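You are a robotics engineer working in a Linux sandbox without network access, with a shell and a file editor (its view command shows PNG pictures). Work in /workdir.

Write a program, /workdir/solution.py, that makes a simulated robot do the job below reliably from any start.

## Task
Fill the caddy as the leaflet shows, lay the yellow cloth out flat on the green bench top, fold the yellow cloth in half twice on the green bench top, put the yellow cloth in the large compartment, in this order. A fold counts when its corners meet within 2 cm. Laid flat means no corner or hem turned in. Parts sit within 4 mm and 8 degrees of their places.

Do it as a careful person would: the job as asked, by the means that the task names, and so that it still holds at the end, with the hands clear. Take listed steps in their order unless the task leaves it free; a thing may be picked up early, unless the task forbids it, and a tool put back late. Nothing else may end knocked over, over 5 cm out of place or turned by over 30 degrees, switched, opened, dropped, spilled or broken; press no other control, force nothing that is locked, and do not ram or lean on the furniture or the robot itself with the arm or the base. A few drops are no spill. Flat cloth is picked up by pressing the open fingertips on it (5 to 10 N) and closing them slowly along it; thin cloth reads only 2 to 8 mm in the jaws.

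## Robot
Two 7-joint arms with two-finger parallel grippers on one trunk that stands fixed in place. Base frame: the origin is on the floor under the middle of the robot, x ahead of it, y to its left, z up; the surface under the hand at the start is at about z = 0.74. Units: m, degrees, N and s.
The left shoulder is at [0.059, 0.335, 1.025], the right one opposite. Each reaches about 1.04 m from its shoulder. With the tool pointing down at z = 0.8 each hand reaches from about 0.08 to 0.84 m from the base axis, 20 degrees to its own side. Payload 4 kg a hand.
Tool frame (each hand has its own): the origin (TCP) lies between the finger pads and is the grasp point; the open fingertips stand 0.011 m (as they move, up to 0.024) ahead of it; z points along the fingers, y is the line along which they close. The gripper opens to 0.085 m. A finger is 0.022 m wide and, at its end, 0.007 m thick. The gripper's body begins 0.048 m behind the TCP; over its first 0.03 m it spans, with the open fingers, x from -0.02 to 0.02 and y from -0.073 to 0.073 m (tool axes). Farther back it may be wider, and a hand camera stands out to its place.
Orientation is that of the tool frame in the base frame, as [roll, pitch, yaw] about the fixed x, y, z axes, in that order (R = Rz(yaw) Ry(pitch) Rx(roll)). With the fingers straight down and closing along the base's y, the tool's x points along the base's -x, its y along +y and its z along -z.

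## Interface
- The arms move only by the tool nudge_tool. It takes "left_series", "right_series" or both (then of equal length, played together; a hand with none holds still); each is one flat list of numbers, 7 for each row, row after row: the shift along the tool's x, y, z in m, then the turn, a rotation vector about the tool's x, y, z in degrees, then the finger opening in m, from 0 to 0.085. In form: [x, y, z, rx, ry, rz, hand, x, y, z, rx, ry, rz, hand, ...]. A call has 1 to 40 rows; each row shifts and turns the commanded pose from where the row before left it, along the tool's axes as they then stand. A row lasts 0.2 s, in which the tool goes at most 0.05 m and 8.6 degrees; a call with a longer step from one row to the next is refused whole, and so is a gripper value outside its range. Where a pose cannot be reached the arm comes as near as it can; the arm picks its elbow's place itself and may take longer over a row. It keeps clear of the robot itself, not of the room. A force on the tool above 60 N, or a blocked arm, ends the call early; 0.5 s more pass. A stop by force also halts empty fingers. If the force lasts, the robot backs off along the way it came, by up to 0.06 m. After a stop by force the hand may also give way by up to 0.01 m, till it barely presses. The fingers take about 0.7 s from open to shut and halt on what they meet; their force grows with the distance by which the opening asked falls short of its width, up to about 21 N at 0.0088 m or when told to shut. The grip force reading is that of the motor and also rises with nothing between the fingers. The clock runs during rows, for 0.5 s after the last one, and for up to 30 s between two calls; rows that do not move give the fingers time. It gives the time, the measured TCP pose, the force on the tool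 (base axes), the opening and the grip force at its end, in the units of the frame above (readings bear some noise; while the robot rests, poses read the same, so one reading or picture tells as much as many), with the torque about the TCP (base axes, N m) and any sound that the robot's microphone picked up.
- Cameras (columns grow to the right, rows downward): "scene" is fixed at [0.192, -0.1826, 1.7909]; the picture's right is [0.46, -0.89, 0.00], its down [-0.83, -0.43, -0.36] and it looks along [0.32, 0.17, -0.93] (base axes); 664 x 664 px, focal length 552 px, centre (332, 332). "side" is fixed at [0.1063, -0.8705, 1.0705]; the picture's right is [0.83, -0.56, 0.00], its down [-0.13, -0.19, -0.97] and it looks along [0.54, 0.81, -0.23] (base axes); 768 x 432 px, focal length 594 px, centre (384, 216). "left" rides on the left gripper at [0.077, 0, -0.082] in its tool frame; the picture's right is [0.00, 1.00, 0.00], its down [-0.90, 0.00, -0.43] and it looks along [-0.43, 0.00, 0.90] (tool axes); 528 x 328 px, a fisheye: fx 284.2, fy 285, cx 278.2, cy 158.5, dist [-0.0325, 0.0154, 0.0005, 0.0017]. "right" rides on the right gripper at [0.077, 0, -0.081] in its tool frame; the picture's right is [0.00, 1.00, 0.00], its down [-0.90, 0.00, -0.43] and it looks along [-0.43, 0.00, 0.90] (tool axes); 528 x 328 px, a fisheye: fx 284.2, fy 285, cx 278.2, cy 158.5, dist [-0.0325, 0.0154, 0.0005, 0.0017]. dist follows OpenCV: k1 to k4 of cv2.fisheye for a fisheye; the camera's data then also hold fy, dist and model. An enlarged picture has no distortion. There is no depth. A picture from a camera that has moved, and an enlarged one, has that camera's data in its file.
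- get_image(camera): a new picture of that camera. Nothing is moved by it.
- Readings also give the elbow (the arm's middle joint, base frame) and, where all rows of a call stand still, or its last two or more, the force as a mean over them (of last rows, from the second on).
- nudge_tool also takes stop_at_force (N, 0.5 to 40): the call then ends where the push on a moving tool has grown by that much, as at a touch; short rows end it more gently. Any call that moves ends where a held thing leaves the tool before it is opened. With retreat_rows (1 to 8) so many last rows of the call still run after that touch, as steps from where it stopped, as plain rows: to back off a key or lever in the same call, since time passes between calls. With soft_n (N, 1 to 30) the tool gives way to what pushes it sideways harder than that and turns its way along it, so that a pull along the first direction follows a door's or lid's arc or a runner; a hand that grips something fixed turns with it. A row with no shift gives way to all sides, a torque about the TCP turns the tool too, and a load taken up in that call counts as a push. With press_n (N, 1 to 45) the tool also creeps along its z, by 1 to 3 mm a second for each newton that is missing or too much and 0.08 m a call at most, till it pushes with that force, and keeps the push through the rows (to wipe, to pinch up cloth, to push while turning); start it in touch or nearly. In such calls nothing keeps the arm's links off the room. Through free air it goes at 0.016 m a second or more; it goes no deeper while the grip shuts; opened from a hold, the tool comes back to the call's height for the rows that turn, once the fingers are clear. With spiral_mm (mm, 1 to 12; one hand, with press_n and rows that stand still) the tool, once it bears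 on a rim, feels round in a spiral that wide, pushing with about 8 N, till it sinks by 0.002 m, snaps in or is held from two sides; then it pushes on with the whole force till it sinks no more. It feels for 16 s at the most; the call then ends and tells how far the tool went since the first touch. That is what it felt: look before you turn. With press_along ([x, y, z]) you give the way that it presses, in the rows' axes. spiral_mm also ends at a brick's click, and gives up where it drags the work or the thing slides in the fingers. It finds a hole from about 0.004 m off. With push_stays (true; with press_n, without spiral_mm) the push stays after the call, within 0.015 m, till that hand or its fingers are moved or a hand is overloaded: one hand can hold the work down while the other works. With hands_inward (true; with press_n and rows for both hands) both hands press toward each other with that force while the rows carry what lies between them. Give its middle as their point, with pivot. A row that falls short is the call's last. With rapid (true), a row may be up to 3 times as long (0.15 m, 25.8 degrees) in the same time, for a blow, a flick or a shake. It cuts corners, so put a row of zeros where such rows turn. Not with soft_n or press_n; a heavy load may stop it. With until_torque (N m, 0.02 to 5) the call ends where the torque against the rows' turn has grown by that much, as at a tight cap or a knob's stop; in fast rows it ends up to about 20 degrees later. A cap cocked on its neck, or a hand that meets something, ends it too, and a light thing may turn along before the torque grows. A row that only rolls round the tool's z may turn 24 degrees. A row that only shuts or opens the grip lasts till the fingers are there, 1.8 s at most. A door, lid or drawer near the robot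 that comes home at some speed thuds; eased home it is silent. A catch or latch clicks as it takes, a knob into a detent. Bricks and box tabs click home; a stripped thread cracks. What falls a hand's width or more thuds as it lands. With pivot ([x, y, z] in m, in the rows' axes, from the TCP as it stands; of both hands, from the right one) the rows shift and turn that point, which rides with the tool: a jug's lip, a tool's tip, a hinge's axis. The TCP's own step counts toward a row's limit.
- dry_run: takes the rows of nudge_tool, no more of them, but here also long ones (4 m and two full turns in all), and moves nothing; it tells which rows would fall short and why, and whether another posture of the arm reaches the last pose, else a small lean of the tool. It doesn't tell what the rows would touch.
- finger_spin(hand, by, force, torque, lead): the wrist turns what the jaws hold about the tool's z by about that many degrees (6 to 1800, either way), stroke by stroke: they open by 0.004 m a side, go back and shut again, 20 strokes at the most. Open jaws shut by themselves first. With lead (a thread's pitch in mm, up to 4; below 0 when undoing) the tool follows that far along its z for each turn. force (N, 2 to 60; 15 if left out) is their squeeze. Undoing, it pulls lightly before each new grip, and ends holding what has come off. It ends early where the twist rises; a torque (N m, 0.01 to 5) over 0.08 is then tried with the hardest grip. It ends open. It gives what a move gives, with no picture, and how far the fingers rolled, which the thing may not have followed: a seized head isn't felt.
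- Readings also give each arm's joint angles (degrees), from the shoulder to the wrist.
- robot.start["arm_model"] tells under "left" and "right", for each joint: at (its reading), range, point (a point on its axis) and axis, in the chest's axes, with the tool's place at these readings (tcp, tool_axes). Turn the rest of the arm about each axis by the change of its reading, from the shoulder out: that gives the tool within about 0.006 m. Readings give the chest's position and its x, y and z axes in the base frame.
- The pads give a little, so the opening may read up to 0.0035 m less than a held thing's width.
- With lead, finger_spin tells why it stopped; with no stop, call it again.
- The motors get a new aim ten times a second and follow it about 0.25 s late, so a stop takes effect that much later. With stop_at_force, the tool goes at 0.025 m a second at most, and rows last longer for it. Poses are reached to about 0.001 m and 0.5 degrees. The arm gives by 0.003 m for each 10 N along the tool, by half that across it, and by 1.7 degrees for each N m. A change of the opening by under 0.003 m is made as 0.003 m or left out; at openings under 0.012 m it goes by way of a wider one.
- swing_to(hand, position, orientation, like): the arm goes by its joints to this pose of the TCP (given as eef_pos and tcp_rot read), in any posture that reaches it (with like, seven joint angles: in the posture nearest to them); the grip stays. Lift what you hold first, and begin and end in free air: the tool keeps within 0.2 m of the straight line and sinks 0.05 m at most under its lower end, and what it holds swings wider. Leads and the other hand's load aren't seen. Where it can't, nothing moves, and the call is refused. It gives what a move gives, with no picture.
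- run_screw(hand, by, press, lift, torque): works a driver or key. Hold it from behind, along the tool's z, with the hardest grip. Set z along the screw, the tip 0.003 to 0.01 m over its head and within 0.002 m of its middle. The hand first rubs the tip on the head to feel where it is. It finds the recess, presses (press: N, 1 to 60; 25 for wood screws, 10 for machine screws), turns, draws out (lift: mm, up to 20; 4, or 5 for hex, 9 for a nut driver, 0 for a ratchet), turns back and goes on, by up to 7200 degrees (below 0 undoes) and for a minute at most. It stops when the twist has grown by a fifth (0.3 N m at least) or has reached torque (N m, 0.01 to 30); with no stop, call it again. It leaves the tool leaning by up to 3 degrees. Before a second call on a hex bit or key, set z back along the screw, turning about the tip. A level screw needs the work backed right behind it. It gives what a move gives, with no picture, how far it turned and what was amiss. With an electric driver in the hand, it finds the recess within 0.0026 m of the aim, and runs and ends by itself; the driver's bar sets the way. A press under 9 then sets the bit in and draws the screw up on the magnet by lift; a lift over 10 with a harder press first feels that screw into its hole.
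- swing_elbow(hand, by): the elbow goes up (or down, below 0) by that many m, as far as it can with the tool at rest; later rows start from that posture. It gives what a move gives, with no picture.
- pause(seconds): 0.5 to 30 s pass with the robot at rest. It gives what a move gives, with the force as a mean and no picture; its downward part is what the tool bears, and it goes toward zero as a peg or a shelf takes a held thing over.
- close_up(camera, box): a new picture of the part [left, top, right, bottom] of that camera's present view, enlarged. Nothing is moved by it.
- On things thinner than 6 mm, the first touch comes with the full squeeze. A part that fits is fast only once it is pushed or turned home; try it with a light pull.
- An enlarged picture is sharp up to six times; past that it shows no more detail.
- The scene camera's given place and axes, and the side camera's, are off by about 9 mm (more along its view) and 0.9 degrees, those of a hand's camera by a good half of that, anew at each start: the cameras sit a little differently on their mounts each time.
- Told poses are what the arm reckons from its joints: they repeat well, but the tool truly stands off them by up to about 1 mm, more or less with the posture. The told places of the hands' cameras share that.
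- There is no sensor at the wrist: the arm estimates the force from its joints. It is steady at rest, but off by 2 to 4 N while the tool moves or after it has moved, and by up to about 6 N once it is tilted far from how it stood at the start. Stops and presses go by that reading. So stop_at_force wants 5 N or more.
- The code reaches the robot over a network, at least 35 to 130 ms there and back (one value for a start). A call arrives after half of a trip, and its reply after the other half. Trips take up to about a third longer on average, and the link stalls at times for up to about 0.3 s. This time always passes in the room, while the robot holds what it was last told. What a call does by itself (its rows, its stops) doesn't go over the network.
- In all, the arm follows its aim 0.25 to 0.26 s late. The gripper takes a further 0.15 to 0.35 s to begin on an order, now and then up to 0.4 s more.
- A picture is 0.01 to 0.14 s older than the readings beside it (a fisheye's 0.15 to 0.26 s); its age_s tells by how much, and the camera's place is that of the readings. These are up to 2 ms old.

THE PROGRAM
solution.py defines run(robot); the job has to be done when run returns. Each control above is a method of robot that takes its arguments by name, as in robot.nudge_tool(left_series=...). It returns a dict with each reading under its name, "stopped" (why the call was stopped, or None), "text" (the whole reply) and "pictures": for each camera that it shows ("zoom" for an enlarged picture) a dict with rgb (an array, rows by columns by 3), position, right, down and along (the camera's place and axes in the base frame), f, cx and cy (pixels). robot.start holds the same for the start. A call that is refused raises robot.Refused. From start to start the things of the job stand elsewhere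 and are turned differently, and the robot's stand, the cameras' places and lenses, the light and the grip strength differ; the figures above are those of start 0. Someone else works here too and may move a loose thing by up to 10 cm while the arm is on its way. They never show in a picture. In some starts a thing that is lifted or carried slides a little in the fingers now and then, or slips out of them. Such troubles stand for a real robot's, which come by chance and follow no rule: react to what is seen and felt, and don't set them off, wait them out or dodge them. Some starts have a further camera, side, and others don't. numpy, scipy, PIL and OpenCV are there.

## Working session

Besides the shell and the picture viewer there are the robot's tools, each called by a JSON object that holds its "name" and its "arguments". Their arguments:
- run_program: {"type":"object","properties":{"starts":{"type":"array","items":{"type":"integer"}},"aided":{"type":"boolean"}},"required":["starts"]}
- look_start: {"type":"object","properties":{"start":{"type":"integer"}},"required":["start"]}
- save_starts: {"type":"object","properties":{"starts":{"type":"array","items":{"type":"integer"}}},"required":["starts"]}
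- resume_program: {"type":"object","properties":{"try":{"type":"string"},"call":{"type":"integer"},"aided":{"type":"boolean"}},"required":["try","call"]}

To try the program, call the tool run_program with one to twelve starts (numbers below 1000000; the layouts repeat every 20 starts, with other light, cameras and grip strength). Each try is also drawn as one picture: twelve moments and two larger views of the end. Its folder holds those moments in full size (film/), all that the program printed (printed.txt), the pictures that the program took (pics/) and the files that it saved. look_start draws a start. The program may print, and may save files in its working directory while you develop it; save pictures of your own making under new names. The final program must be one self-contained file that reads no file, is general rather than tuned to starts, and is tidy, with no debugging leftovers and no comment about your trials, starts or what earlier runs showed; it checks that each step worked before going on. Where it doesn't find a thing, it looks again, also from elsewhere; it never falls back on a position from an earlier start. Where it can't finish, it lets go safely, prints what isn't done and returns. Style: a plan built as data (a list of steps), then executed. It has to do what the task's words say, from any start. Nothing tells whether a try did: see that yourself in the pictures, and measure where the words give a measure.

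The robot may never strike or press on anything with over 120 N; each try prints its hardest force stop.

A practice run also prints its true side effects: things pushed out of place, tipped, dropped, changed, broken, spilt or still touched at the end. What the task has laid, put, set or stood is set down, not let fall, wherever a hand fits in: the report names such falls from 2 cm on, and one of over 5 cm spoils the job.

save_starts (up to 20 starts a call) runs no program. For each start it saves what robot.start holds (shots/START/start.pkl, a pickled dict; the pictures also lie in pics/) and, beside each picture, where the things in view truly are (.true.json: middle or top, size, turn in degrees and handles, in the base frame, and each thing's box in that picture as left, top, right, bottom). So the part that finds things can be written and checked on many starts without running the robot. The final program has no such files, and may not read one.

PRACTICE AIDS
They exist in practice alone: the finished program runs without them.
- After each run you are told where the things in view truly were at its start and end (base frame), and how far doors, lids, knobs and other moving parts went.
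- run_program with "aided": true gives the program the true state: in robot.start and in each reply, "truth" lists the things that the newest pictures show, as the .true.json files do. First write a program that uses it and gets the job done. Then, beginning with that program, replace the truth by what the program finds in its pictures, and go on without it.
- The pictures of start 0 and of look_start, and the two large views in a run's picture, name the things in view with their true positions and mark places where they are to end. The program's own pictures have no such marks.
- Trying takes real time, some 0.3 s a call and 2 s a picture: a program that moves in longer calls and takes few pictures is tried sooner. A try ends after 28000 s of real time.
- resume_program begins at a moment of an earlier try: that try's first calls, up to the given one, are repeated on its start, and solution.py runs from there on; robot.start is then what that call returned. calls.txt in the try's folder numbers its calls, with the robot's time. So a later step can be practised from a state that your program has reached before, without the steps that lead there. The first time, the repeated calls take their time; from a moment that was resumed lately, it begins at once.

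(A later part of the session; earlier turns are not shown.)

```bash
cd /workdir; ls; cat dev/build.sh; cat dev/strip.py 2>/dev/null | head -50; wc -l dev/src/*.py
```

```text
dev
my
pics
runs
shots
solution.py
start0
#!/bin/bash
# usage: build.sh [experiment.py]  -> /workdir/solution.py
cd /workdir/dev
first=1; : > lib.py
for f in src/*.py; do [ $first = 1 ] || printf '\n\n' >> lib.py; first=0; cat $f >> lib.py; done
if [ -n "$1" ]; then cat lib.py dbg.py $@ > ../solution.py; else cp lib.py ../solution.py; fi
python3 -c "import ast;ast.parse(open('/workdir/solution.py').read())"
import pickle,glob,sys,cv2,numpy as np
n,first=int(sys.argv[1]),int(sys.argv[2])
rows=[]
for d in sorted(glob.glob('/workdir/runs/*'))[-n:]:
    ims=[cv2.resize(s['pic']['rgb'],(300,190)) for s in pickle.load(open(d+'/shots.pkl','rb')) if s['cam']=='side'][first:first+6]
    rows.append(np.hstack(ims+[np.zeros_like(ims[0])]*(6-len(ims))))
cv2.imwrite('/workdir/my/a.png',np.vstack(rows)[...,::-1])
   470 dev/src/10_motion.py
    81 dev/src/20_camera.py
   211 dev/src/30_sight.py
   319 dev/src/40_things.py
   131 dev/src/50_workplace.py
   110 dev/src/55_handling.py
   165 dev/src/58_retrieving.py
   220 dev/src/60_filling.py
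   142 dev/src/70_sheet.py
   301 dev/src/75_holds.py
   629 dev/src/80_cloth.py
    73 dev/src/90_plan.py
  2852 total
```

```bash
cd /workdir/dev; cat src/10_motion.py
```

```text
"""Fill a shoe care caddy, then spread, fold and stow its cloth, with two arms."""
import itertools
from dataclasses import dataclass, field, replace
from functools import cached_property
from typing import Callable

import cv2
import numpy as np
from scipy import ndimage
from scipy.optimize import least_squares, minimize
from scipy.spatial import cKDTree
from scipy.spatial.transform import Rotation

SIDES = ("left", "right")
UP = np.array([0.0, 0.0, 1.0])
BENCH = 0.74
WIDE_OPEN = 0.085


class Trouble(Exception):
    """A step cannot go on as planned."""


class Mishap(Exception):
    """Something went amiss that a fresh look and another go can mend."""


# ---------------------------------------------------------------- geometry

def unit(vector):
    vector = np.asarray(vector, float)
    return vector / (np.linalg.norm(vector, axis=-1, keepdims=True) + 1e-12)


def length(vector):
    return np.linalg.norm(vector, axis=-1)


def wrap(angle, period=360.0):
    return (angle + period / 2) % period - period / 2


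def bearing(vector):
    return float(np.degrees(np.arctan2(vector[1], vector[0])))


def toward(angle):
    return np.array([np.cos(np.radians(angle)), np.sin(np.radians(angle))])


def across(vector):
    """The vector turned a quarter turn to the left."""
    vector = np.asarray(vector)
    return np.stack([-vector[..., 1], vector[..., 0]], -1)


def cross2(a, b):
    return a[..., 0] * b[..., 1] - a[..., 1] * b[..., 0]


def at_height(points, z):
    points = np.asarray(points, float)[..., :2]
    return np.concatenate([points, np.broadcast_to(z, points.shape[:-1])[..., None]], -1)


def spin(angle):
    c, s = toward(angle)
    return np.array([[c, -s, 0.0], [s, c, 0.0], [0.0, 0.0, 1.0]])


def turn_matrix(rotvec):
    return cv2.Rodrigues(np.asarray(rotvec, float))[0]


def turn_vector(matrix):
    return Rotation.from_matrix(matrix).as_rotvec()


def block(xs, ys, zs):
    """The corners of a box."""
    return np.array(list(itertools.product(xs, ys, zs)))


@dataclass(frozen=True)
class Spot:
    """A place and a turn on the level."""
    xy: np.ndarray
    yaw: float = 0.0

    def place(self, points):
        points = np.asarray(points, float)
        size = points.shape[-1]
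        return points @ spin(self.yaw)[:size, :size].T + at_height(self.xy, 0.0)[:size]

    def local(self, points):
        return (np.asarray(points)[..., :2] - self.xy) @ spin(self.yaw)[:2, :2]

    def gap(self, points, size):
        """How far points lie outside a rectangle of this size that stands here."""
        over = np.abs(self.local(points)) - np.asarray(size[:2]) / 2
        return length(np.maximum(over, 0.0)) + np.minimum(over.max(-1), 0.0)


FINGERS_DOWN = np.diag([-1.0, 1.0, -1.0])


@dataclass(frozen=True)
class Pose:
    """A tool pose: the hand's camera looks along `heading`; `lean` tips the tool about the base's x and y."""
    pos: np.ndarray
    heading: float = 0.0
    lean: np.ndarray = field(default_factory=lambda: np.zeros(2))

    @property
    def axes(self):
        return turn_matrix(np.radians([*self.lean, 0.0])) @ spin(self.heading) @ FINGERS_DOWN

    @staticmethod
    def from_axes(pos, axes):
        pivot = np.cross(-UP, axes[:, 2])
        lean = unit(pivot) * np.arctan2(length(pivot), -axes[2, 2])
        upright = turn_matrix(-lean) @ axes
        return Pose(np.array(pos, float), bearing(-upright[:, 0]), np.degrees(lean[:2]))

    def shifted(self, shift):
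        return replace(self, pos=self.pos + shift)

    def at(self, z):
        return replace(self, pos=at_height(self.pos, z))

    def blend(self, other, share):
        return Pose(self.pos + share * (other.pos - self.pos),
                    self.heading + share * (other.heading - self.heading),
                    self.lean + share * (other.lean - self.lean))


def lean_toward(direction, angle):
    """The lean that swings the fingertips toward a level direction."""
    return -across(unit(np.asarray(direction)[:2])) * angle


def fingertip(opening):
    """How far the fingertips stand ahead of the TCP."""
    return np.sqrt(0.0605 ** 2 - (opening / 2 - 0.0052) ** 2) - 0.0367


# Balls (x, y, z, radius in the tool frame) that stand for the fingers, the gripper, its camera and the wrist.
HAND_BALLS = np.array([(0, 0.025, 0, 0.025), (0, -0.025, 0, 0.025), (0, 0.04, -0.05, 0.035), (0, -0.04, -0.05, 0.035),
                       (0, 0, -0.11, 0.05), (0.077, 0, -0.095, 0.035), (0, 0, -0.22, 0.09)])


def with_tips_at(point, heading, lean=np.zeros(2), opening=0.0):
    """The pose that has the point midway between the fingertips."""
    pose = Pose(np.asarray(point, float), heading, lean)
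    return pose.shifted(-fingertip(opening) * pose.axes[:, 2])


# ---------------------------------------------------------------- arms

class Arm:
    """One arm's kinematics, its commanded pose and its latest readings."""

    ELBOW_CHOICES = (-30, -10, -50, 10, -70, 30)

    def __init__(self, side, start):
        self.side = side
        self.sign = 1.0 if side == "left" else -1.0
        model = start["arm_model"][side]
        chest, origin = np.array(start["chest axes"]).T, np.array(start["chest position"])
        self.reference = np.radians(model["at"])
        self.limits = np.radians(model["range"])
        self.points = np.array(model["point"]) @ chest.T + origin
        self.pivots = unit(np.array(model["axis"]) @ chest.T)
        self.tcp = chest @ model["tcp"] + origin
        self.tool = Rotation.from_matrix(chest @ np.array(model["tool_axes"]).T).as_matrix()
        tip, self.straight_axes, joints, _ = self.forward(np.zeros(7))
        self.shoulder = at_height(joints[0], joints[1][2])
        self.links = np.diff([joints[1][2], joints[3][2], joints[5][2], tip[2]])
        self.room = lambda pose: 1.0
        self.take_readings(start)
        self.aim = self.pose
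        self.opening = min(self.width, WIDE_OPEN)

    def take_readings(self, reply):
        axes = Rotation.from_euler("xyz", reply[f"{self.side}_tcp_rot"], degrees=True).as_matrix()
        self.pose = Pose.from_axes(reply[f"{self.side}_eef_pos"], axes)
        self.joints = np.radians(reply[f"{self.side}_joint angles"])
        self.width = reply[f"{self.side}_grip_width"]
        self.force = np.array(reply.get(f"{self.side}_mean force", reply[f"{self.side}_contact_force"]))

    def forward(self, joints):
        turn, shift, points, pivots = np.eye(3), np.zeros(3), [], []
        for angle, point, pivot in zip(joints - self.reference, self.points, self.pivots):
            points.append(turn @ point + shift)
            pivots.append(turn @ pivot)
            step = turn_matrix(pivot * angle)
            shift = shift + turn @ (point - step @ point)
            turn = turn @ step
        return turn @ self.tcp + shift, turn @ self.tool, np.array(points), np.array(pivots)

    def settle(self, joints, pose):
        """The nearest joint angles that give the pose, or None."""
        goal = pose.axes
        for _ in range(12):
            tip, axes, points, pivots = self.forward(joints)
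            error = np.concatenate([pose.pos - tip, 0.3 * cv2.Rodrigues(goal @ axes.T)[0].ravel()])
            if length(error) < 3e-4:
                return joints
            jacobian = np.vstack([np.cross(pivots, tip - points).T, 0.3 * pivots.T])
            step = jacobian.T @ np.linalg.solve(jacobian @ jacobian.T + 1e-5 * np.eye(6), error)
            joints = joints + step * min(1.0, 0.4 / np.abs(step).max())
        return None

    def margin(self, joints):
        """Degrees left to the nearest joint limit."""
        return float(np.degrees(np.minimum(joints - self.limits[:, 0], self.limits[:, 1] - joints).min()))

    def posture_with(self, pose, elbow):
        """Joint angles for a pose with the third joint at about `elbow` degrees, or None."""
        upper, fore, hand = self.links
        reach = pose.pos - hand * pose.axes[:, 2] - self.shoulder
        bend = (reach @ reach - upper ** 2 - fore ** 2) / (2 * upper * fore)
        if abs(bend) > 0.995:
            return None
        q3, q4 = np.radians(elbow), np.arccos(bend)
        out, aside, along = fore * np.sin(q4) * np.cos(q3), fore * np.sin(q4) * np.sin(q3), upper + fore * bend
        if abs(reach[2]) > np.hypot(out, along):
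            return None
        q2 = np.arccos(reach[2] / np.hypot(out, along)) - np.arctan2(out, along)
        ahead = out * np.cos(q2) + along * np.sin(q2)
        q1 = np.arctan2(aside, ahead) - self.sign * np.arctan2(reach[1], reach[0])
        joints = np.array([q1, q2, q3, q4, 0.0, 0.0, 0.0])
        wrist = self.straight_axes @ self.forward(joints)[1].T @ pose.axes @ self.straight_axes.T
        joints[4:] = (self.sign * np.arctan2(wrist[1, 2], wrist[0, 2]), np.arccos(np.clip(wrist[2, 2], -1, 1)),
                      self.sign * np.arctan2(wrist[2, 1], -wrist[2, 0]))
        return self.settle(joints, pose)

    def posture(self, pose, margin=8.0):
        """Comfortable joint angles for a pose that is clear of the room, or None."""
        if self.room(pose) < 0.004:
            return None
        for elbow in self.ELBOW_CHOICES:
            joints = self.posture_with(pose, elbow)
            if joints is not None and self.margin(joints) >= margin:
                return joints
        return None

    def follow(self, joints, poses, margin=3.0):
        """The joint angles after running through the poses, or None where a joint runs out."""
        for pose in poses:
            joints = self.settle(joints, pose)
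            if joints is None or self.margin(joints) < margin:
                return None
        return joints

    def wind(self, joints, start, goal, short=False):
        """The goal with its heading unwrapped for a straight move from start, and the joints there."""
        least = wrap(goal.heading - start.heading)
        for change in (least,) if short else (least, least - np.copysign(360.0, least)):
            end = replace(goal, heading=start.heading + change)
            count = 1 + int(max(length(end.pos - start.pos) / 0.08, abs(change) / 30,
                                length(end.lean - start.lean) / 20))
            poses = [start.blend(end, (k + 1) / count) for k in range(count)]
            reached = self.follow(joints, poses, min(3.0, self.margin(joints)))
            if reached is not None and min(map(self.room, poses)) > min(0.0, self.room(start) - 0.002):
                return end, reached
        return None, None

    def run_through(self, route):
        """The joint angles after going along these straight legs from where the arm is, or None."""
        pose, joints = self.aim, self.joints
        for goal in route:
            pose, joints = self.wind(joints, pose, goal)
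            if pose is None:
                return None
        return joints

    def can_run(self, route):
        return self.run_through(route) is not None

    def arrival(self, goal, height, otherwise):
        """The joint angles with which the arm would get to a goal by one of its routes."""
        return next((joints for route in self.routes(goal, height) if (joints := self.run_through(route)) is not None),
                    otherwise)

    @property
    def strained(self):
        """Whether the elbow or the wrist has wandered far from its comfortable posture."""
        return abs(np.degrees(self.joints[2]) - self.ELBOW_CHOICES[0]) > 38 or abs(np.degrees(self.joints[4])) > 100

    def spare_reach(self, wrists):
        """How far places of the wrist lie within its reach."""
        distance = length(wrists - self.shoulder)
        return np.minimum(self.links[:2].sum() - distance, distance - 0.29)

    def around(self, azimuth, radius, z):
        return at_height(self.shoulder[:2] + radius * toward(azimuth), z)

    def raised(self, pose, height):
        """The pose at this height or more, drawn toward the middle of the arm's range as far as its reach needs."""
        pose = pose.at(max(pose.pos[2], height))
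        middle = Pose(self.around(bearing(pose.pos - self.shoulder), 0.5, pose.pos[2]), pose.heading)
        options = (pose.blend(middle, share) for share in (0.0, 0.1, 0.2, 0.4, 0.7))
        return next((option for option in options if self.posture(option) is not None), middle)

    def routes(self, goal, height):
        """Ways to a goal that cross over at this height or more, the plainest first."""
        start = self.aim
        up, over = self.raised(start, height), self.raised(goal, height)
        yield [up, over, goal]
        azimuth = np.mean([bearing(pose.pos - self.shoulder) for pose in (start, goal)])
        middle = self.around(azimuth, 0.5, max(height, min(up.pos[2], over.pos[2])))
        for heading in (start.heading, goal.heading, self.sign * 140):
            yield [up, Pose(middle, heading), over, goal]
        for share in (0.5, 0.0):
            yield [replace(up, lean=up.lean * share), Pose(middle, self.sign * 140), over, goal]


def eased(count):
    """Shares of a move after each of its rows, starting and ending gently."""
    ramp = np.arange(1, count + 1)
    speed = np.minimum(np.minimum(ramp, ramp[::-1]) / 2.5, 1.0)
    return np.cumsum(speed) / speed.sum()


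def rows_needed(start, goal, speed):
    steps = max(length(goal.pos - start.pos) / (0.2 * speed),
                (abs(goal.heading - start.heading) + length(goal.lean - start.lean)) / 8.0)
    return next(n for n in itertools.count(max(1, int(steps))) if np.diff(eased(n), prepend=0).max() * steps <= 1)


def as_rows(start, track):
    """The rows of a series that lead from a pose through [(pose, opening), ...]."""
    rows = []
    for pose, opening in track:
        axes = start.axes
        rows += [*(axes.T @ (pose.pos - start.pos)), *np.degrees(turn_vector(axes.T @ pose.axes)),
                 min(max(opening, 0.0), WIDE_OPEN)]
        start = pose
    return [round(float(value), 6) for value in rows]


def let_slip(stopped):
    """Whether a move was stopped because something left the fingers."""
    return bool(stopped) and "left the tool" in stopped


class Rig:
    """The robot's controls, in base-frame poses."""

    def __init__(self, robot):
        self.robot = robot
        self.arms = {side: Arm(side, robot.start) for side in SIDES}
        self.left, self.right = self.arms["left"], self.arms["right"]
        self.clock = 0.0

    def other(self, arm):
        return self.right if arm is self.left else self.left

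    def call(self, control, **arguments):
        try:
            reply = getattr(self.robot, control)(**arguments)
        except self.robot.Refused as refusal:
            for arm in self.arms.values():
                arm.aim = arm.pose
            raise Mishap(f"a move was refused ({refusal})") from refusal
        for arm in self.arms.values():
            arm.take_readings(reply)
        self.clock = reply.get("clock", self.clock)
        return reply

    def rest(self, seconds=0.5):
        self.call("pause", seconds=seconds)

    def play(self, tracks, **options):
        """Runs {arm: [(pose, opening), ...]} row by row; returns why it stopped, or None."""
        total = len(next(iter(tracks.values())))
        size = int(np.ceil(total / np.ceil(total / 40)))
        for first in range(0, total, size):
            series = {}
            for arm, track in tracks.items():
                series[f"{arm.side}_series"] = as_rows(arm.aim, track[first:first + size])
                arm.aim, arm.opening = track[first:first + size][-1]
            stopped = self.call("nudge_tool", **series, **options)["stopped"]
            for arm in tracks:
                off = np.degrees(length(turn_vector(arm.aim.axes.T @ arm.pose.axes)))
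                if stopped or "press_n" in options or length(arm.aim.pos - arm.pose.pos) > 0.008 or off > 3:
                    arm.aim = arm.pose
            if stopped:
                return stopped
        return None

    def gets_through(self, keys):
        """Whether the robot itself sees nothing against running the hands through [{arm: pose}, ...]."""
        series = {f"{arm.side}_series": as_rows(arm.aim, [(poses[arm], 0.0) for poses in keys]) for arm in keys[0]}
        try:
            log('  dry',t:=self.robot.dry_run(**series)["text"]); return "fall short" not in t
            return "fall short" not in self.robot.dry_run(**series)["text"]
        except self.robot.Refused:
            log('  dry refused')
            return True

    def move(self, routes, speed=0.2, openings=None, still=0, short=False, **options):
        """Moves {arm: [poses]} along straight legs, the arms in step; returns why it stopped, or None.

        Unless `short`, a hand turns the long way round where its wrist needs that.
        """
        openings = {arm: (openings or {}).get(arm, arm.opening) for arm in routes}
        tracks = {arm: [] for arm in routes}
        last = {arm: (arm.aim, arm.joints) for arm in routes}
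        for goals in zip(*routes.values()):
            legs = {}
            for arm, goal in zip(routes, goals):
                start, joints = last[arm]
                last[arm] = arm.wind(joints, start, goal, short)
                if last[arm][0] is None:
                    log('  unreachable?',arm.side,goal.pos,round(goal.heading),goal.lean.round())
                    last[arm] = replace(goal, heading=start.heading + wrap(goal.heading - start.heading)), joints
                legs[arm] = (start, last[arm][0])
            count = max(rows_needed(start, goal, speed) for start, goal in legs.values())
            for arm, (start, goal) in legs.items():
                tracks[arm] += [(start.blend(goal, share), openings[arm]) for share in eased(count)]
        for track in tracks.values():
            track += track[-1:] * still
        return self.play(tracks, **options)

    def go(self, arm, *poses, opening=None, **options):
        return self.move({arm: poses}, openings=None if opening is None else {arm: opening}, **options)

    def grip(self, openings, rows=1):
        """Changes the openings {arm: opening} in so many rows, with the tools at rest."""
        self.play({arm: [(arm.aim, value) for value in np.linspace(arm.opening, opening, rows + 1)[1:]]
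                   for arm, opening in openings.items()})

    def feel(self, arm, goal, expected):
        """Moves toward a goal till the tool touches; a touch above the height expected is felt for once more."""
        for _ in range(2):
            touched = self.go(arm, goal, speed=0.03, stop_at_force=7)
            if not touched or arm.pose.pos[2] < expected + 0.002:
                break
        return bool(touched)

    def bear_down(self, arm, poses, newtons):
        """Runs through poses, one a row, while pressing straight down."""
        down = [float(value) for value in -arm.aim.axes[2]]
        self.play({arm: [(pose, arm.opening) for pose in poses]}, press_n=newtons, press_along=down)

    def swing(self, arm, pose, joints):
        """Goes by the joints to a pose, in the posture given."""
        angles = Rotation.from_matrix(pose.axes).as_euler("xyz", degrees=True)
        reply = self.call("swing_to", hand=arm.side, position=[float(v) for v in pose.pos],
                          orientation=[float(v) for v in angles], like=[float(v) for v in np.degrees(joints)])
        arm.aim = arm.pose if reply["stopped"] or length(arm.pose.pos - pose.pos) > 0.008 else pose
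        return reply["stopped"]

    def travel(self, arm, goal, height, **options):
        """Rises to a height, crosses over and comes down to the goal."""
        route = next(filter(arm.can_run, arm.routes(goal, height)), None)
        if route is None:
            raise Mishap(f"the {arm.side} arm finds no way to {np.round(goal.pos, 3)}")
        return self.go(arm, *route, **options)

    def trim(self, arm, goal):
        """Takes out what the measured pose is off from the goal."""
        for _ in range(3):
            shift, turn = goal.pos - arm.pose.pos, goal.axes @ arm.pose.axes.T
            if length(shift) < 4e-4 and length(turn_vector(turn)) < np.radians(0.15):
                break
            aim = Pose.from_axes(arm.aim.pos + 0.8 * shift, turn_matrix(0.8 * turn_vector(turn)) @ arm.aim.axes)
            self.play({arm: [(aim, arm.opening)] * 2})
```

```bash
cd /workdir/dev; cat src/70_sheet.py src/75_holds.py
```

```text
# ---------------------------------------------------------------- the cloth as it is seen

CLOTH_SIDE = 0.293
STEP = 0.001


@dataclass(frozen=True)
class Corner:
    """A bend of the outline; `trust` is the chance that it is one of the cloth's own corners."""
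    index: int
    tip: np.ndarray
    inward: np.ndarray
    angle: float
    trust: float


@dataclass(frozen=True)
class Lack:
    """A point that the cloth should reach and does not, by `depth`; `inward` leads from it to the cloth.

    It is `ruffled` where shadows tell that what is turned in lies on top.
    """
    point: np.ndarray
    inward: np.ndarray
    depth: float
    ruffled: bool


class Sheet:
    """The cloth's outline, as points one STEP apart that run anticlockwise."""

    def __init__(self, chart, line):
        self.chart = chart
        line = ndimage.gaussian_filter1d(line, 1.2, axis=0, mode="wrap")
        line = line if np.sum(cross2(line, np.roll(line, -1, 0))) > 0 else line[::-1]
        run = np.concatenate([[0.0], np.cumsum(length(np.diff(line, axis=0)))])
        self.line = np.stack([np.interp(np.arange(0, run[-1], STEP), run, values) for values in line.T], -1)
        self.patch = Patch(chart, chart.filled(self.line))
        self.cover = area(self.line) / CLOTH_SIDE ** 2
        self.spot, self.size = bounding(self.line)
        self.unseen = self.line[chart.read(chart.gaps(~chart.seen), self.line) < 0.003]
        self.corners = self.find_corners()

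    def stretch(self, index, first, last):
        """The points from `first` to `last` metres along the outline, counted from an index."""
        steps = np.linspace(first, last, int(abs(last - first) / STEP) + 1) / STEP
        return self.line[(index + np.int32(np.round(steps))) % len(self.line)]

    def angles(self, reach):
        """The inner angle at each point, taken this far to both sides."""
        ahead, behind = (np.roll(self.line, way * int(reach / STEP), 0) - self.line for way in (-1, 1))
        return np.degrees(np.arctan2(cross2(ahead, behind), np.sum(ahead * behind, -1))) % 360

    def find_corners(self):
        angles = {reach: self.angles(reach / 1000) for reach in (4, 8, 9, 28, 45)}
        sharp = angles[9] + angles[28]
        peaks = np.flatnonzero((sharp == ndimage.minimum_filter1d(sharp, 41, mode="wrap")) & (angles[28] < 145))
        corners = []
        for index in peaks:
            sides = [self.stretch(index, way * 0.004, way * 0.03) for way in (1, -1)]
            inward = unit(sum(unit(side[-1] - side[0]) for side in sides))
            tip = self.line[index] - 0.0015 * inward
            misshapen = (0.04 * max(angles[45][index] - 95, 0) + 0.04 * max(angles[4][index] - 95, 0)
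                         + 0.145 * max(88 - angles[8][index], 0))
            trust = 1 / (1 + np.exp(misshapen + self.roundness(index, tip)))
            corners.append(Corner(index, tip, inward, angles[28][index], float(trust)))
        return corners

    @cached_property
    def shading(self):
        """The cloth's brightness and how steeply that changes, unmixed with what lies around it."""
        inner = np.float32(self.patch.gaps + 1.0 < -0.002)
        fine, coarse = (cv2.GaussianBlur(self.chart.light * inner, (0, 0), blur)
                        / (cv2.GaussianBlur(inner, (0, 0), blur) + 1e-3) for blur in (1.0, 2.0))
        return fine, np.hypot(*np.gradient(coarse))

    def near(self, point, radius, inset):
        """Points round a point that lie this far within the outline."""
        disc = block(*[np.arange(-radius, radius, 0.002)] * 2, [0.0])[:, :2]
        return point + disc[(length(disc) < radius) & (self.patch.gap(point + disc) < -inset)]

    def roundness(self, index, tip):
        """The log odds that a corner is made by a fold, which darkens and shines toward its edge, and not by two hems."""
        (light, slope), chart = self.shading, self.chart
        shade, sheen = [], []
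        for way in (1, -1):
            edge = self.stretch(index, way * 0.004, way * 0.026)
            inward = way * across(unit(edge[-1] - edge[0]))
            shade.append(abs(np.mean(chart.read(light, edge + 0.0025 * inward) - chart.read(light, edge + 0.007 * inward))))
            sheen.append(np.mean(chart.read(chart.blue, edge + 0.002 * inward) - chart.read(chart.blue, edge + 0.006 * inward)))
        near = self.near(tip, 0.036, 0.0025)
        wavy = np.sqrt(np.mean(chart.read(slope, near) ** 2)) if len(near) else 1.0
        return 7.0 + np.log([max(shade) + 0.01, max(*sheen, 0.0) + 0.02, wavy + 0.002]) @ (0.7, 1.36, 0.86)

    def hem_within(self, point, inset):
        """How clearly, in units of the picture's grain, a hem shows near a point and this far within the outline."""
        offsets, inner = block(*[np.arange(-9, 10)] * 2, [0.0])[:, :2], self.patch.gap(self.chart.points) < -inset
        strengths = []
        for angle in range(0, 180, 10):
            along, off = (np.float32(offsets @ toward(angle + turn)).reshape(19, 19) for turn in (0, 90))
            bell = np.exp(-0.5 * ((along / 5) ** 2 + (off / 0.8) ** 2))
            line = bell * (np.average(off ** 2, weights=bell) - off ** 2)
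            answers = [cv2.filter2D(self.chart.light, -1, kernel)[inner] for kernel in (line, bell * off)]
            strengths.append(np.hypot(*(answer / np.median(np.abs(answer)) for answer in answers)))
        near = length(self.chart.points[inner] - point) < 0.07
        return float(np.sort(np.max(strengths, 0) * near)[-6])

    def straight(self, corner, way):
        """How far the outline runs on from a corner before it bends off."""
        points = self.stretch(corner.index, 0.0, way * 1.1 * CLOTH_SIDE)
        onward = np.sum(unit(points[35:-20] - points[0]) * unit(points[55:] - points[35:-20]), -1)
        return STEP * (45 + np.argmax(np.append(onward < 0.9, True)))

    def hem_point(self, corner, way, run):
        """A point of the hem this far from a corner, and the way into the cloth there."""
        edge = self.stretch(corner.index, way * (run - 0.015), way * (run + 0.005))
        return edge[-6], way * across(unit(edge[-1] - edge[0]))

    def fitted(self, size):
        """The Spot of the rectangle of this size that holds the outline and follows most of it."""
        def misses(x):
            gaps = spot_of(x).gap(self.line[::3], size)
            return np.where(gaps > 0, 2 * gaps, gaps)
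        start = [*self.spot.xy, np.radians(self.spot.yaw)]
        return spot_of(least_squares(misses, start, loss="soft_l1", f_scale=0.002, x_scale=0.01).x)

    def lacks(self, size):
        """Where the outline falls short of a rectangle's of this size, the worst place first."""
        tips = self.fitted(size).place(np.multiply(size, [(-0.5, -0.5), (0.5, -0.5), (0.5, 0.5), (-0.5, 0.5)]))
        sides = list(zip(tips, np.roll(tips, -1, 0)))
        points = np.vstack([np.linspace(start, end, 20, endpoint=False) for start, end in sides])
        inwards = [toward(bearing(end - start) + (90 if k else 45)) for start, end in sides for k in range(20)]
        depths, nearest = cKDTree(self.line).query(points)
        depths *= self.patch.gap(points) > 0
        lacks = []
        for k in np.argsort(-depths - 0.003 * (np.arange(80) % 20 == 0)):
            if all(length(points[k] - lack.point) > 0.1 for lack in lacks):
                inward = unit(self.line[nearest[k]] - points[k] + 0.008 * inwards[k])
                near = self.near(self.line[nearest[k]], 0.04, 0.002)
                ruffled = len(near) > 0 and np.percentile(self.chart.read(self.shading[1], near), 97) > 0.016
                lacks.append(Lack(points[k], inward, float(depths[k]), ruffled))
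        return lacks
# ---------------------------------------------------------------- holding and laying cloth

NIP_DEPTH = 0.034
THINNEST = 0.0009           # the least opening with cloth between the fingers


def nod(angle):
    return turn_matrix(np.radians([0.0, angle, 0.0]))


@dataclass(frozen=True)
class Nip:
    """Where cloth is pinched up: the fingers meet at `point`, closing along `inward`, toward the cloth's body.

    With `still` at 1 the inner finger rests and the outer one goes the whole `span`; at 0 both go alike.
    In the air `inward` is turned by `slant` from the way that the cloth hangs.
    """
    point: np.ndarray
    inward: np.ndarray
    slant: float = 0.0
    span: float = 0.044
    still: float = 1.0
    wad: tuple = (THINNEST, 0.025)  # the openings that tell of a good hold
    floor: float = 0.0              # height of what the cloth lies on
    roll: float = 0.0               # how far the fingers lean to point inward
    press: float = 8.0              # the push on the fingertips

    @staticmethod
    def at_corner(corner, slant=0.0):
        return Nip(corner.tip + NIP_DEPTH * corner.inward, corner.inward, slant)

    @staticmethod
    def at_hem(edge, inward):
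        return Nip(edge + 0.056 * inward, inward)

    @staticmethod
    def at_crease(point, inward):
        return Nip(point, inward, span=0.042, still=0.0, wad=(THINNEST, 0.009), press=11)


@dataclass(frozen=True)
class Hold:
    """A hand at a Nip; `facing` (1 or -1) picks the side that its camera is on, `pitch` leans it that way."""
    arm: Arm
    nip: Nip
    facing: int
    pitch: float

    def pose(self, point, height, turn, opening):
        axes = turn @ spin(90 * self.facing) @ nod(self.pitch) @ FINGERS_DOWN
        height += 0.008 * abs(toward(self.pitch)[1])
        return Pose.from_axes(at_height(point, BENCH + height) - fingertip(opening) * axes[:, 2], axes)

    def on_bench(self, height, opening=0.0):
        nip = self.nip
        point = nip.point - nip.inward * nip.still * opening / 2
        height += nip.floor + abs(toward(nip.roll)[1]) * (opening / 2 + 0.007)
        return self.pose(point, height, spin(bearing(nip.inward)) @ nod(-nip.roll), opening)

    def in_lane(self, lane, offset, stage, face, opening=0.0):
        back, aside, height, sag, roll = stage
        turn = spin(lane.yaw) @ nod(sag) @ spin(face * self.nip.slant) @ nod(-roll) @ spin(90 - 90 * face)
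        return self.pose(lane.place([back, aside + face * offset]), height, turn, opening)


@dataclass(frozen=True)
class Lay:
    """How held cloth is laid in a lane, a Spot at the hands' last place that points along the trailing cloth.

    A stage of the `course` is: distance back along the lane, distance aside, height, slope of the cloth,
    lean of the fingers on it.
    """
    hang: float             # length of what trails from the fingers
    width: float
    course: tuple
    face: int = 1           # -1 lays it other face up, so that the creases of the pinch curl up and can be wiped out
    hoist: bool = False     # whether it has to hang clear before it is carried off
    lift: float = 0.033     # how far the fingers rise as they are drawn off it

    @property
    def parting(self):
        *_, low, _, roll = self.course[-1]
        return (-0.0008 * roll, 0, low + self.lift, 0, roll), (-0.0008 * roll - 0.005, 0, 0.11, 0, roll / 2)

    def ground(self):
        """Points round where the cloth will rest, and round all that it and the hands sweep."""
        def rim(front, back, half):
            return np.vstack([block(np.linspace(front, back, 7), (-half, half), [0.0]),
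                              block((front, back), np.linspace(-half, half, 7), [0.0])])[:, :2]
        back, aside, *_, roll = np.array(self.course).T
        return rim(-0.04, self.hang, self.width / 2), rim(-0.04 - 0.002 * roll[-1], back[0], self.width / 2 + aside.max())


@dataclass(frozen=True)
class Move:
    """Cloth taken up by one or two Holds `gap` apart, the first on the left as seen along it, and laid in a lane."""
    holds: tuple
    gap: float
    lay: Lay
    lane: Spot
    spares: tuple = ()      # Moves with the same Holds, in other lanes

    def poses(self, stage, opening=0.0):
        return {hold.arm: hold.in_lane(self.lane, side * self.gap / 2, stage, self.lay.face, opening)
                for hold, side in zip(self.holds, (1, -1))}

    def over_nips(self, height, opening=0.0):
        return {hold.arm: hold.on_bench(height, opening) for hold in self.holds}

    def approach(self):
        """Poses between the pinch and the head of the lane."""
        lay, nips = self.lay, [hold.nip for hold in self.holds]
        first, last = np.mean([nip.point for nip in nips], 0), self.lane.place(lay.course[0][:2])
        yaw = bearing(-across(nips[0].point - nips[1].point) if len(nips) > 1 else nips[0].inward)
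        share = min(0.5, 0.03 / length(last - first)) if lay.hoist else 0.5
        midway = Spot(first + share * (last - first), yaw + share * wrap(self.lane.yaw + 90 - 90 * lay.face - yaw))
        height = lay.course[0][2] * (1.0 if lay.hoist else 0.86)
        return [replace(self, lane=midway, lay=replace(lay, face=1)).poses((0, 0, height, 70, 75))]

    def resembles(self, other):
        return (self.lay.course == other.lay.course and length(self.lane.xy - other.lane.xy) < 0.08
                and abs(wrap(self.lane.yaw - other.lane.yaw)) < 13
                and [(hold.arm, hold.facing) for hold in self.holds] == [(hold.arm, hold.facing) for hold in other.holds])

    def keys(self):
        return [self.over_nips(0.05), *self.approach(), *map(self.poses, self.lay.course + self.lay.parting)]


class Tow(Move):
    """A Move in which the cloth is never lifted clear, so that its layers stay as they lie."""

    def approach(self):
        first, last = self.holds[0].nip.point, self.lane.place(self.lay.course[0][:2])
        share = min(0.45, 0.1 / length(last - first))
        return [replace(self, lane=Spot(first + part * (last - first), bearing(first - last)))
                .poses((0, *self.lay.course[0][1:])) for part in (share, 1 - share)]


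class Slide(Move):
    """A Move in which the open fingertips press on folded cloth and slide it, all of a piece, into its lane."""

    def over_nips(self, height, opening=0.0, share=0.0):
        hold, yaw = self.holds[0], bearing(self.holds[0].nip.inward)
        nip = replace(hold.nip, point=hold.nip.point + share * (self.lane.xy - hold.nip.point),
                      inward=toward(yaw + share * wrap(self.lane.yaw - yaw)))
        return {hold.arm: replace(hold, nip=nip).on_bench(height, nip.span)}

    def keys(self):
        return [self.over_nips(height, share=share) for share, height in ((0, 0), (0.5, 0), (1, 0), (1, 0.06))]


class Flip(Move):
    """A Move that scoops cloth up where it juts over the bench's end, with a finger under it, and turns it over."""

    def scoop(self, beyond, height, opening):
        """Poses with the lower fingertip at a height, this far beyond the place where it bites."""
        back, aside, _, sag, roll = self.lay.course[0]
        ahead, rise = np.abs(toward(roll)) * opening / 2
        return self.poses((back + beyond - ahead, aside, height + rise, sag, roll), opening)

    def over_nips(self, height, opening=0.0):
        return self.scoop(0.04, height - 0.03, self.holds[0].nip.span)

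    def approach(self):
        return [self.over_nips(0.0), self.scoop(0.0, -0.03, self.holds[0].nip.span)]


class Bend(Move):
    """A Move in which one finger holds cloth down at the bench's end while the other bends down what juts over."""

    def leaning(self, share, back=0.0):
        """Poses rolled about the inner fingertip by a share of the Lay's lean, and drawn this far back."""
        hold, nip, roll = self.holds[0], self.holds[0].nip, share * self.lay.course[-1][-1]
        out, up = spin(-roll)[:2, :2] @ (nip.span / 2, back)
        return {hold.arm: hold.pose(nip.point - out * nip.inward, 0.004 + up, spin(bearing(nip.inward)) @ nod(-roll), nip.span)}

    def keys(self):
        return [self.leaning(share, back) for share, back in ((0, 0), (1, 0), (1, 0.06), (0.5, 0.12))]


def arms_gap(postures):
    """The least distance between two arms' forearms and hands, given {arm: joints}."""
    bodies = []
    for arm, joints in postures.items():
        tip, axes, points, _ = arm.forward(joints)
        wrist = tip - arm.links[2] * axes[:, 2]
        centres = np.vstack([tip + HAND_BALLS[:, :3] @ axes.T, np.linspace(wrist, points[3], 6)])
        bodies.append((centres, np.concatenate([HAND_BALLS[:, 3], np.full(6, 0.08)])))
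    (ones, radii), (others, more) = bodies
    return float(np.min(length(ones[:, None] - others) - radii[:, None] - more))


class Planner:
    """Finds hands and lanes for cloth."""

    PITCHES = (0, 10, -10, 20, -20)

    def __init__(self, place):
        self.place, self.bench = place, place.bench
        self.barred = []                # the Moves that the arms turned out not to manage

    def room(self, points):
        return self.bench.room(points, but=self.bench.cloth)

    def holds(self, arm, nip):
        """The Holds that an arm can take at a Nip, with their postures, the plainest first."""
        fingers = nip.point + np.outer([-nip.span * (1 + nip.still) / 2, nip.span * (1 - nip.still) / 2], nip.inward)
        room = self.bench.compartment_room(fingers) if nip.floor else self.room(fingers)
        if min(room.min() - 0.02, self.bench.inset(fingers).min() - 0.005) < 0:
            return []
        holds = (Hold(arm, nip, facing, pitch) for pitch in self.PITCHES for facing in (1, -1))
        return [(hold, joints) for hold in holds if (joints := arm.posture(hold.on_bench(0.0))) is not None
                and arm.posture(hold.on_bench(0.06, nip.span)) is not None]

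    def crews(self, nips, clearance=0.015):
        """Ways to share Nips out among the hands: each a list of (Hold, posture), the plainest first."""
        crews = []
        for arms in itertools.permutations(self.place.arms, len(nips)):
            if arms[0].sign * (nips[0].point - nips[-1].point)[1] < 0:
                continue
            for crew in itertools.product(*(self.holds(arm, nip) for arm, nip in zip(arms, nips))):
                gap = arms_gap({hold.arm: joints for hold, joints in crew}) if len(crew) > 1 else 1.0
                if gap > clearance:
                    twist = sum(abs(np.degrees(joints[6])) for _, joints in crew)
                    crews.append((sum(abs(hold.pitch) for hold, _ in crew) + twist / 40 - 200 * min(gap, 0.05), crew))
        return [crew for _, crew in sorted(crews, key=lambda pair: pair[0])]

    def lanes(self, holds, gap, lay, home):
        """Lanes with room for a Lay, within the arms' reach and near `home`, the best first: (cost, Lay, lane)."""
        grid = block(np.arange(0.2, 0.86, 0.02), np.arange(-0.4, 0.66, 0.03), [0.0])[:, :2]
        if len(holds) > 1:
            yaws = [(turn + 90 - 90 * holds[0].arm.sign * lay.face, abs(turn) / 400) for turn in range(-36, 37, 12)]
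        else:
            yaws = [(bearing(lay.face * holds[0].nip.inward) + turn, abs(turn) / 3000) for turn in range(-180, 180, 15)]
        rest, sweep = lay.ground()
        lanes = []
        for yaw, cost in yaws:
            turned = Move(holds, gap, lay, Spot(np.zeros(2), yaw))
            resting, swept = (grid[:, None] + turned.lane.place(points) for points in (rest, sweep))
            room = np.minimum(self.room(swept).min(1), self.bench.inset(resting).min(1))
            if len(holds) == 1:
                room = np.minimum(room, self.bench.inset(grid + turned.lane.place(lay.course[0][:2])) - 0.09)
            spare = np.min([arm.spare_reach(at_height(grid, 0.0) + pose.pos - arm.links[2] * pose.axes[:, 2])
                            for stage in lay.course + lay.parting for arm, pose in turned.poses(stage).items()], 0)
            cost += length(resting.mean(1) - home) + 4 * np.maximum(0.04 - room, 0) + 4 * np.maximum(0.04 - spare, 0)
            lanes += [(cost[k], lay, Spot(grid[k], yaw)) for k in np.flatnonzero((room > 0.005) & (spare > 0.01))]
        lanes.sort(key=lambda lane: lane[0])
        return lanes[:8] + lanes[8:200:12]

    def feasible(self, move, postures):
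        """Whether the arms get through a Move, given {arm: joints} over its Nips."""
        if any(map(move.resembles, self.barred)):
            return False
        state = {arm: (pose, postures[arm]) for arm, pose in move.over_nips(0.0).items()}
        for poses in move.keys():
            for arm, goal in poses.items():
                state[arm] = arm.wind(state[arm][1], state[arm][0], goal, short=True)
                if state[arm][0] is None or arm.posture(goal, 5) is None:
                    return False
            if len(state) > 1 and arms_gap({arm: joints for arm, (_, joints) in state.items()}) < 0.0:
                return False
        return True

    def move(self, nips, gap, lanes, kind=Move):
        """The best Move for these Nips into one of the `lanes(holds)`, or None."""
        options = []
        for rank, crew in enumerate(self.crews(nips)[:6 if len(nips) > 1 else 14]):
            holds = tuple(hold for hold, _ in crew)
            postures = {hold.arm: hold.arm.arrival(hold.on_bench(0.06), CRUISE, joints) for hold, joints in crew}
            options += [(cost + 0.03 * rank, kind(holds, gap, lay, lane), postures) for cost, lay, lane in lanes(holds)]
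        options.sort(key=lambda option: option[0])
        for _, move, postures in options:
            if self.feasible(move, postures):
                return replace(move, spares=tuple(other for _, other, same in options if same is postures))
        return None

    def at_end(self, kind, nip, lay, lane):
        """The left hand's plainest Move of a kind at the bench's end, or None."""
        arm = self.place.rig.left
        for pitch, facing in itertools.product(self.PITCHES, (1, -1)):
            move = kind((Hold(arm, nip, facing, pitch),), 0.0, lay, lane)
            start = move.over_nips(0.07)[arm]
            joints = arm.posture(move.over_nips(0.0)[arm])
            if joints is not None and self.feasible(move, {arm: arm.arrival(start, CRUISE, joints)}):
                return move
        return None

    def confirm(self, move):
        """The Move, or one of its spares, that the arms get through from where they now stand over its Nips."""
        postures = {hold.arm: hold.arm.joints for hold in move.holds}
        for option in (move, *move.spares):
            if self.feasible(option, postures):
                if len(postures) == 1 or self.place.rig.gets_through(option.keys()):
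                    if option is not move: log('  other lane',option.lane.xy,round(option.lane.yaw))
                    return option
                self.barred.append(option)
        self.barred.append(move)
        raise Mishap("the arms stand awkwardly")

    def move_home(self, nips, gap, lay, home):
        return self.move(nips, gap, lambda holds: self.lanes(holds, gap, lay, home))
```

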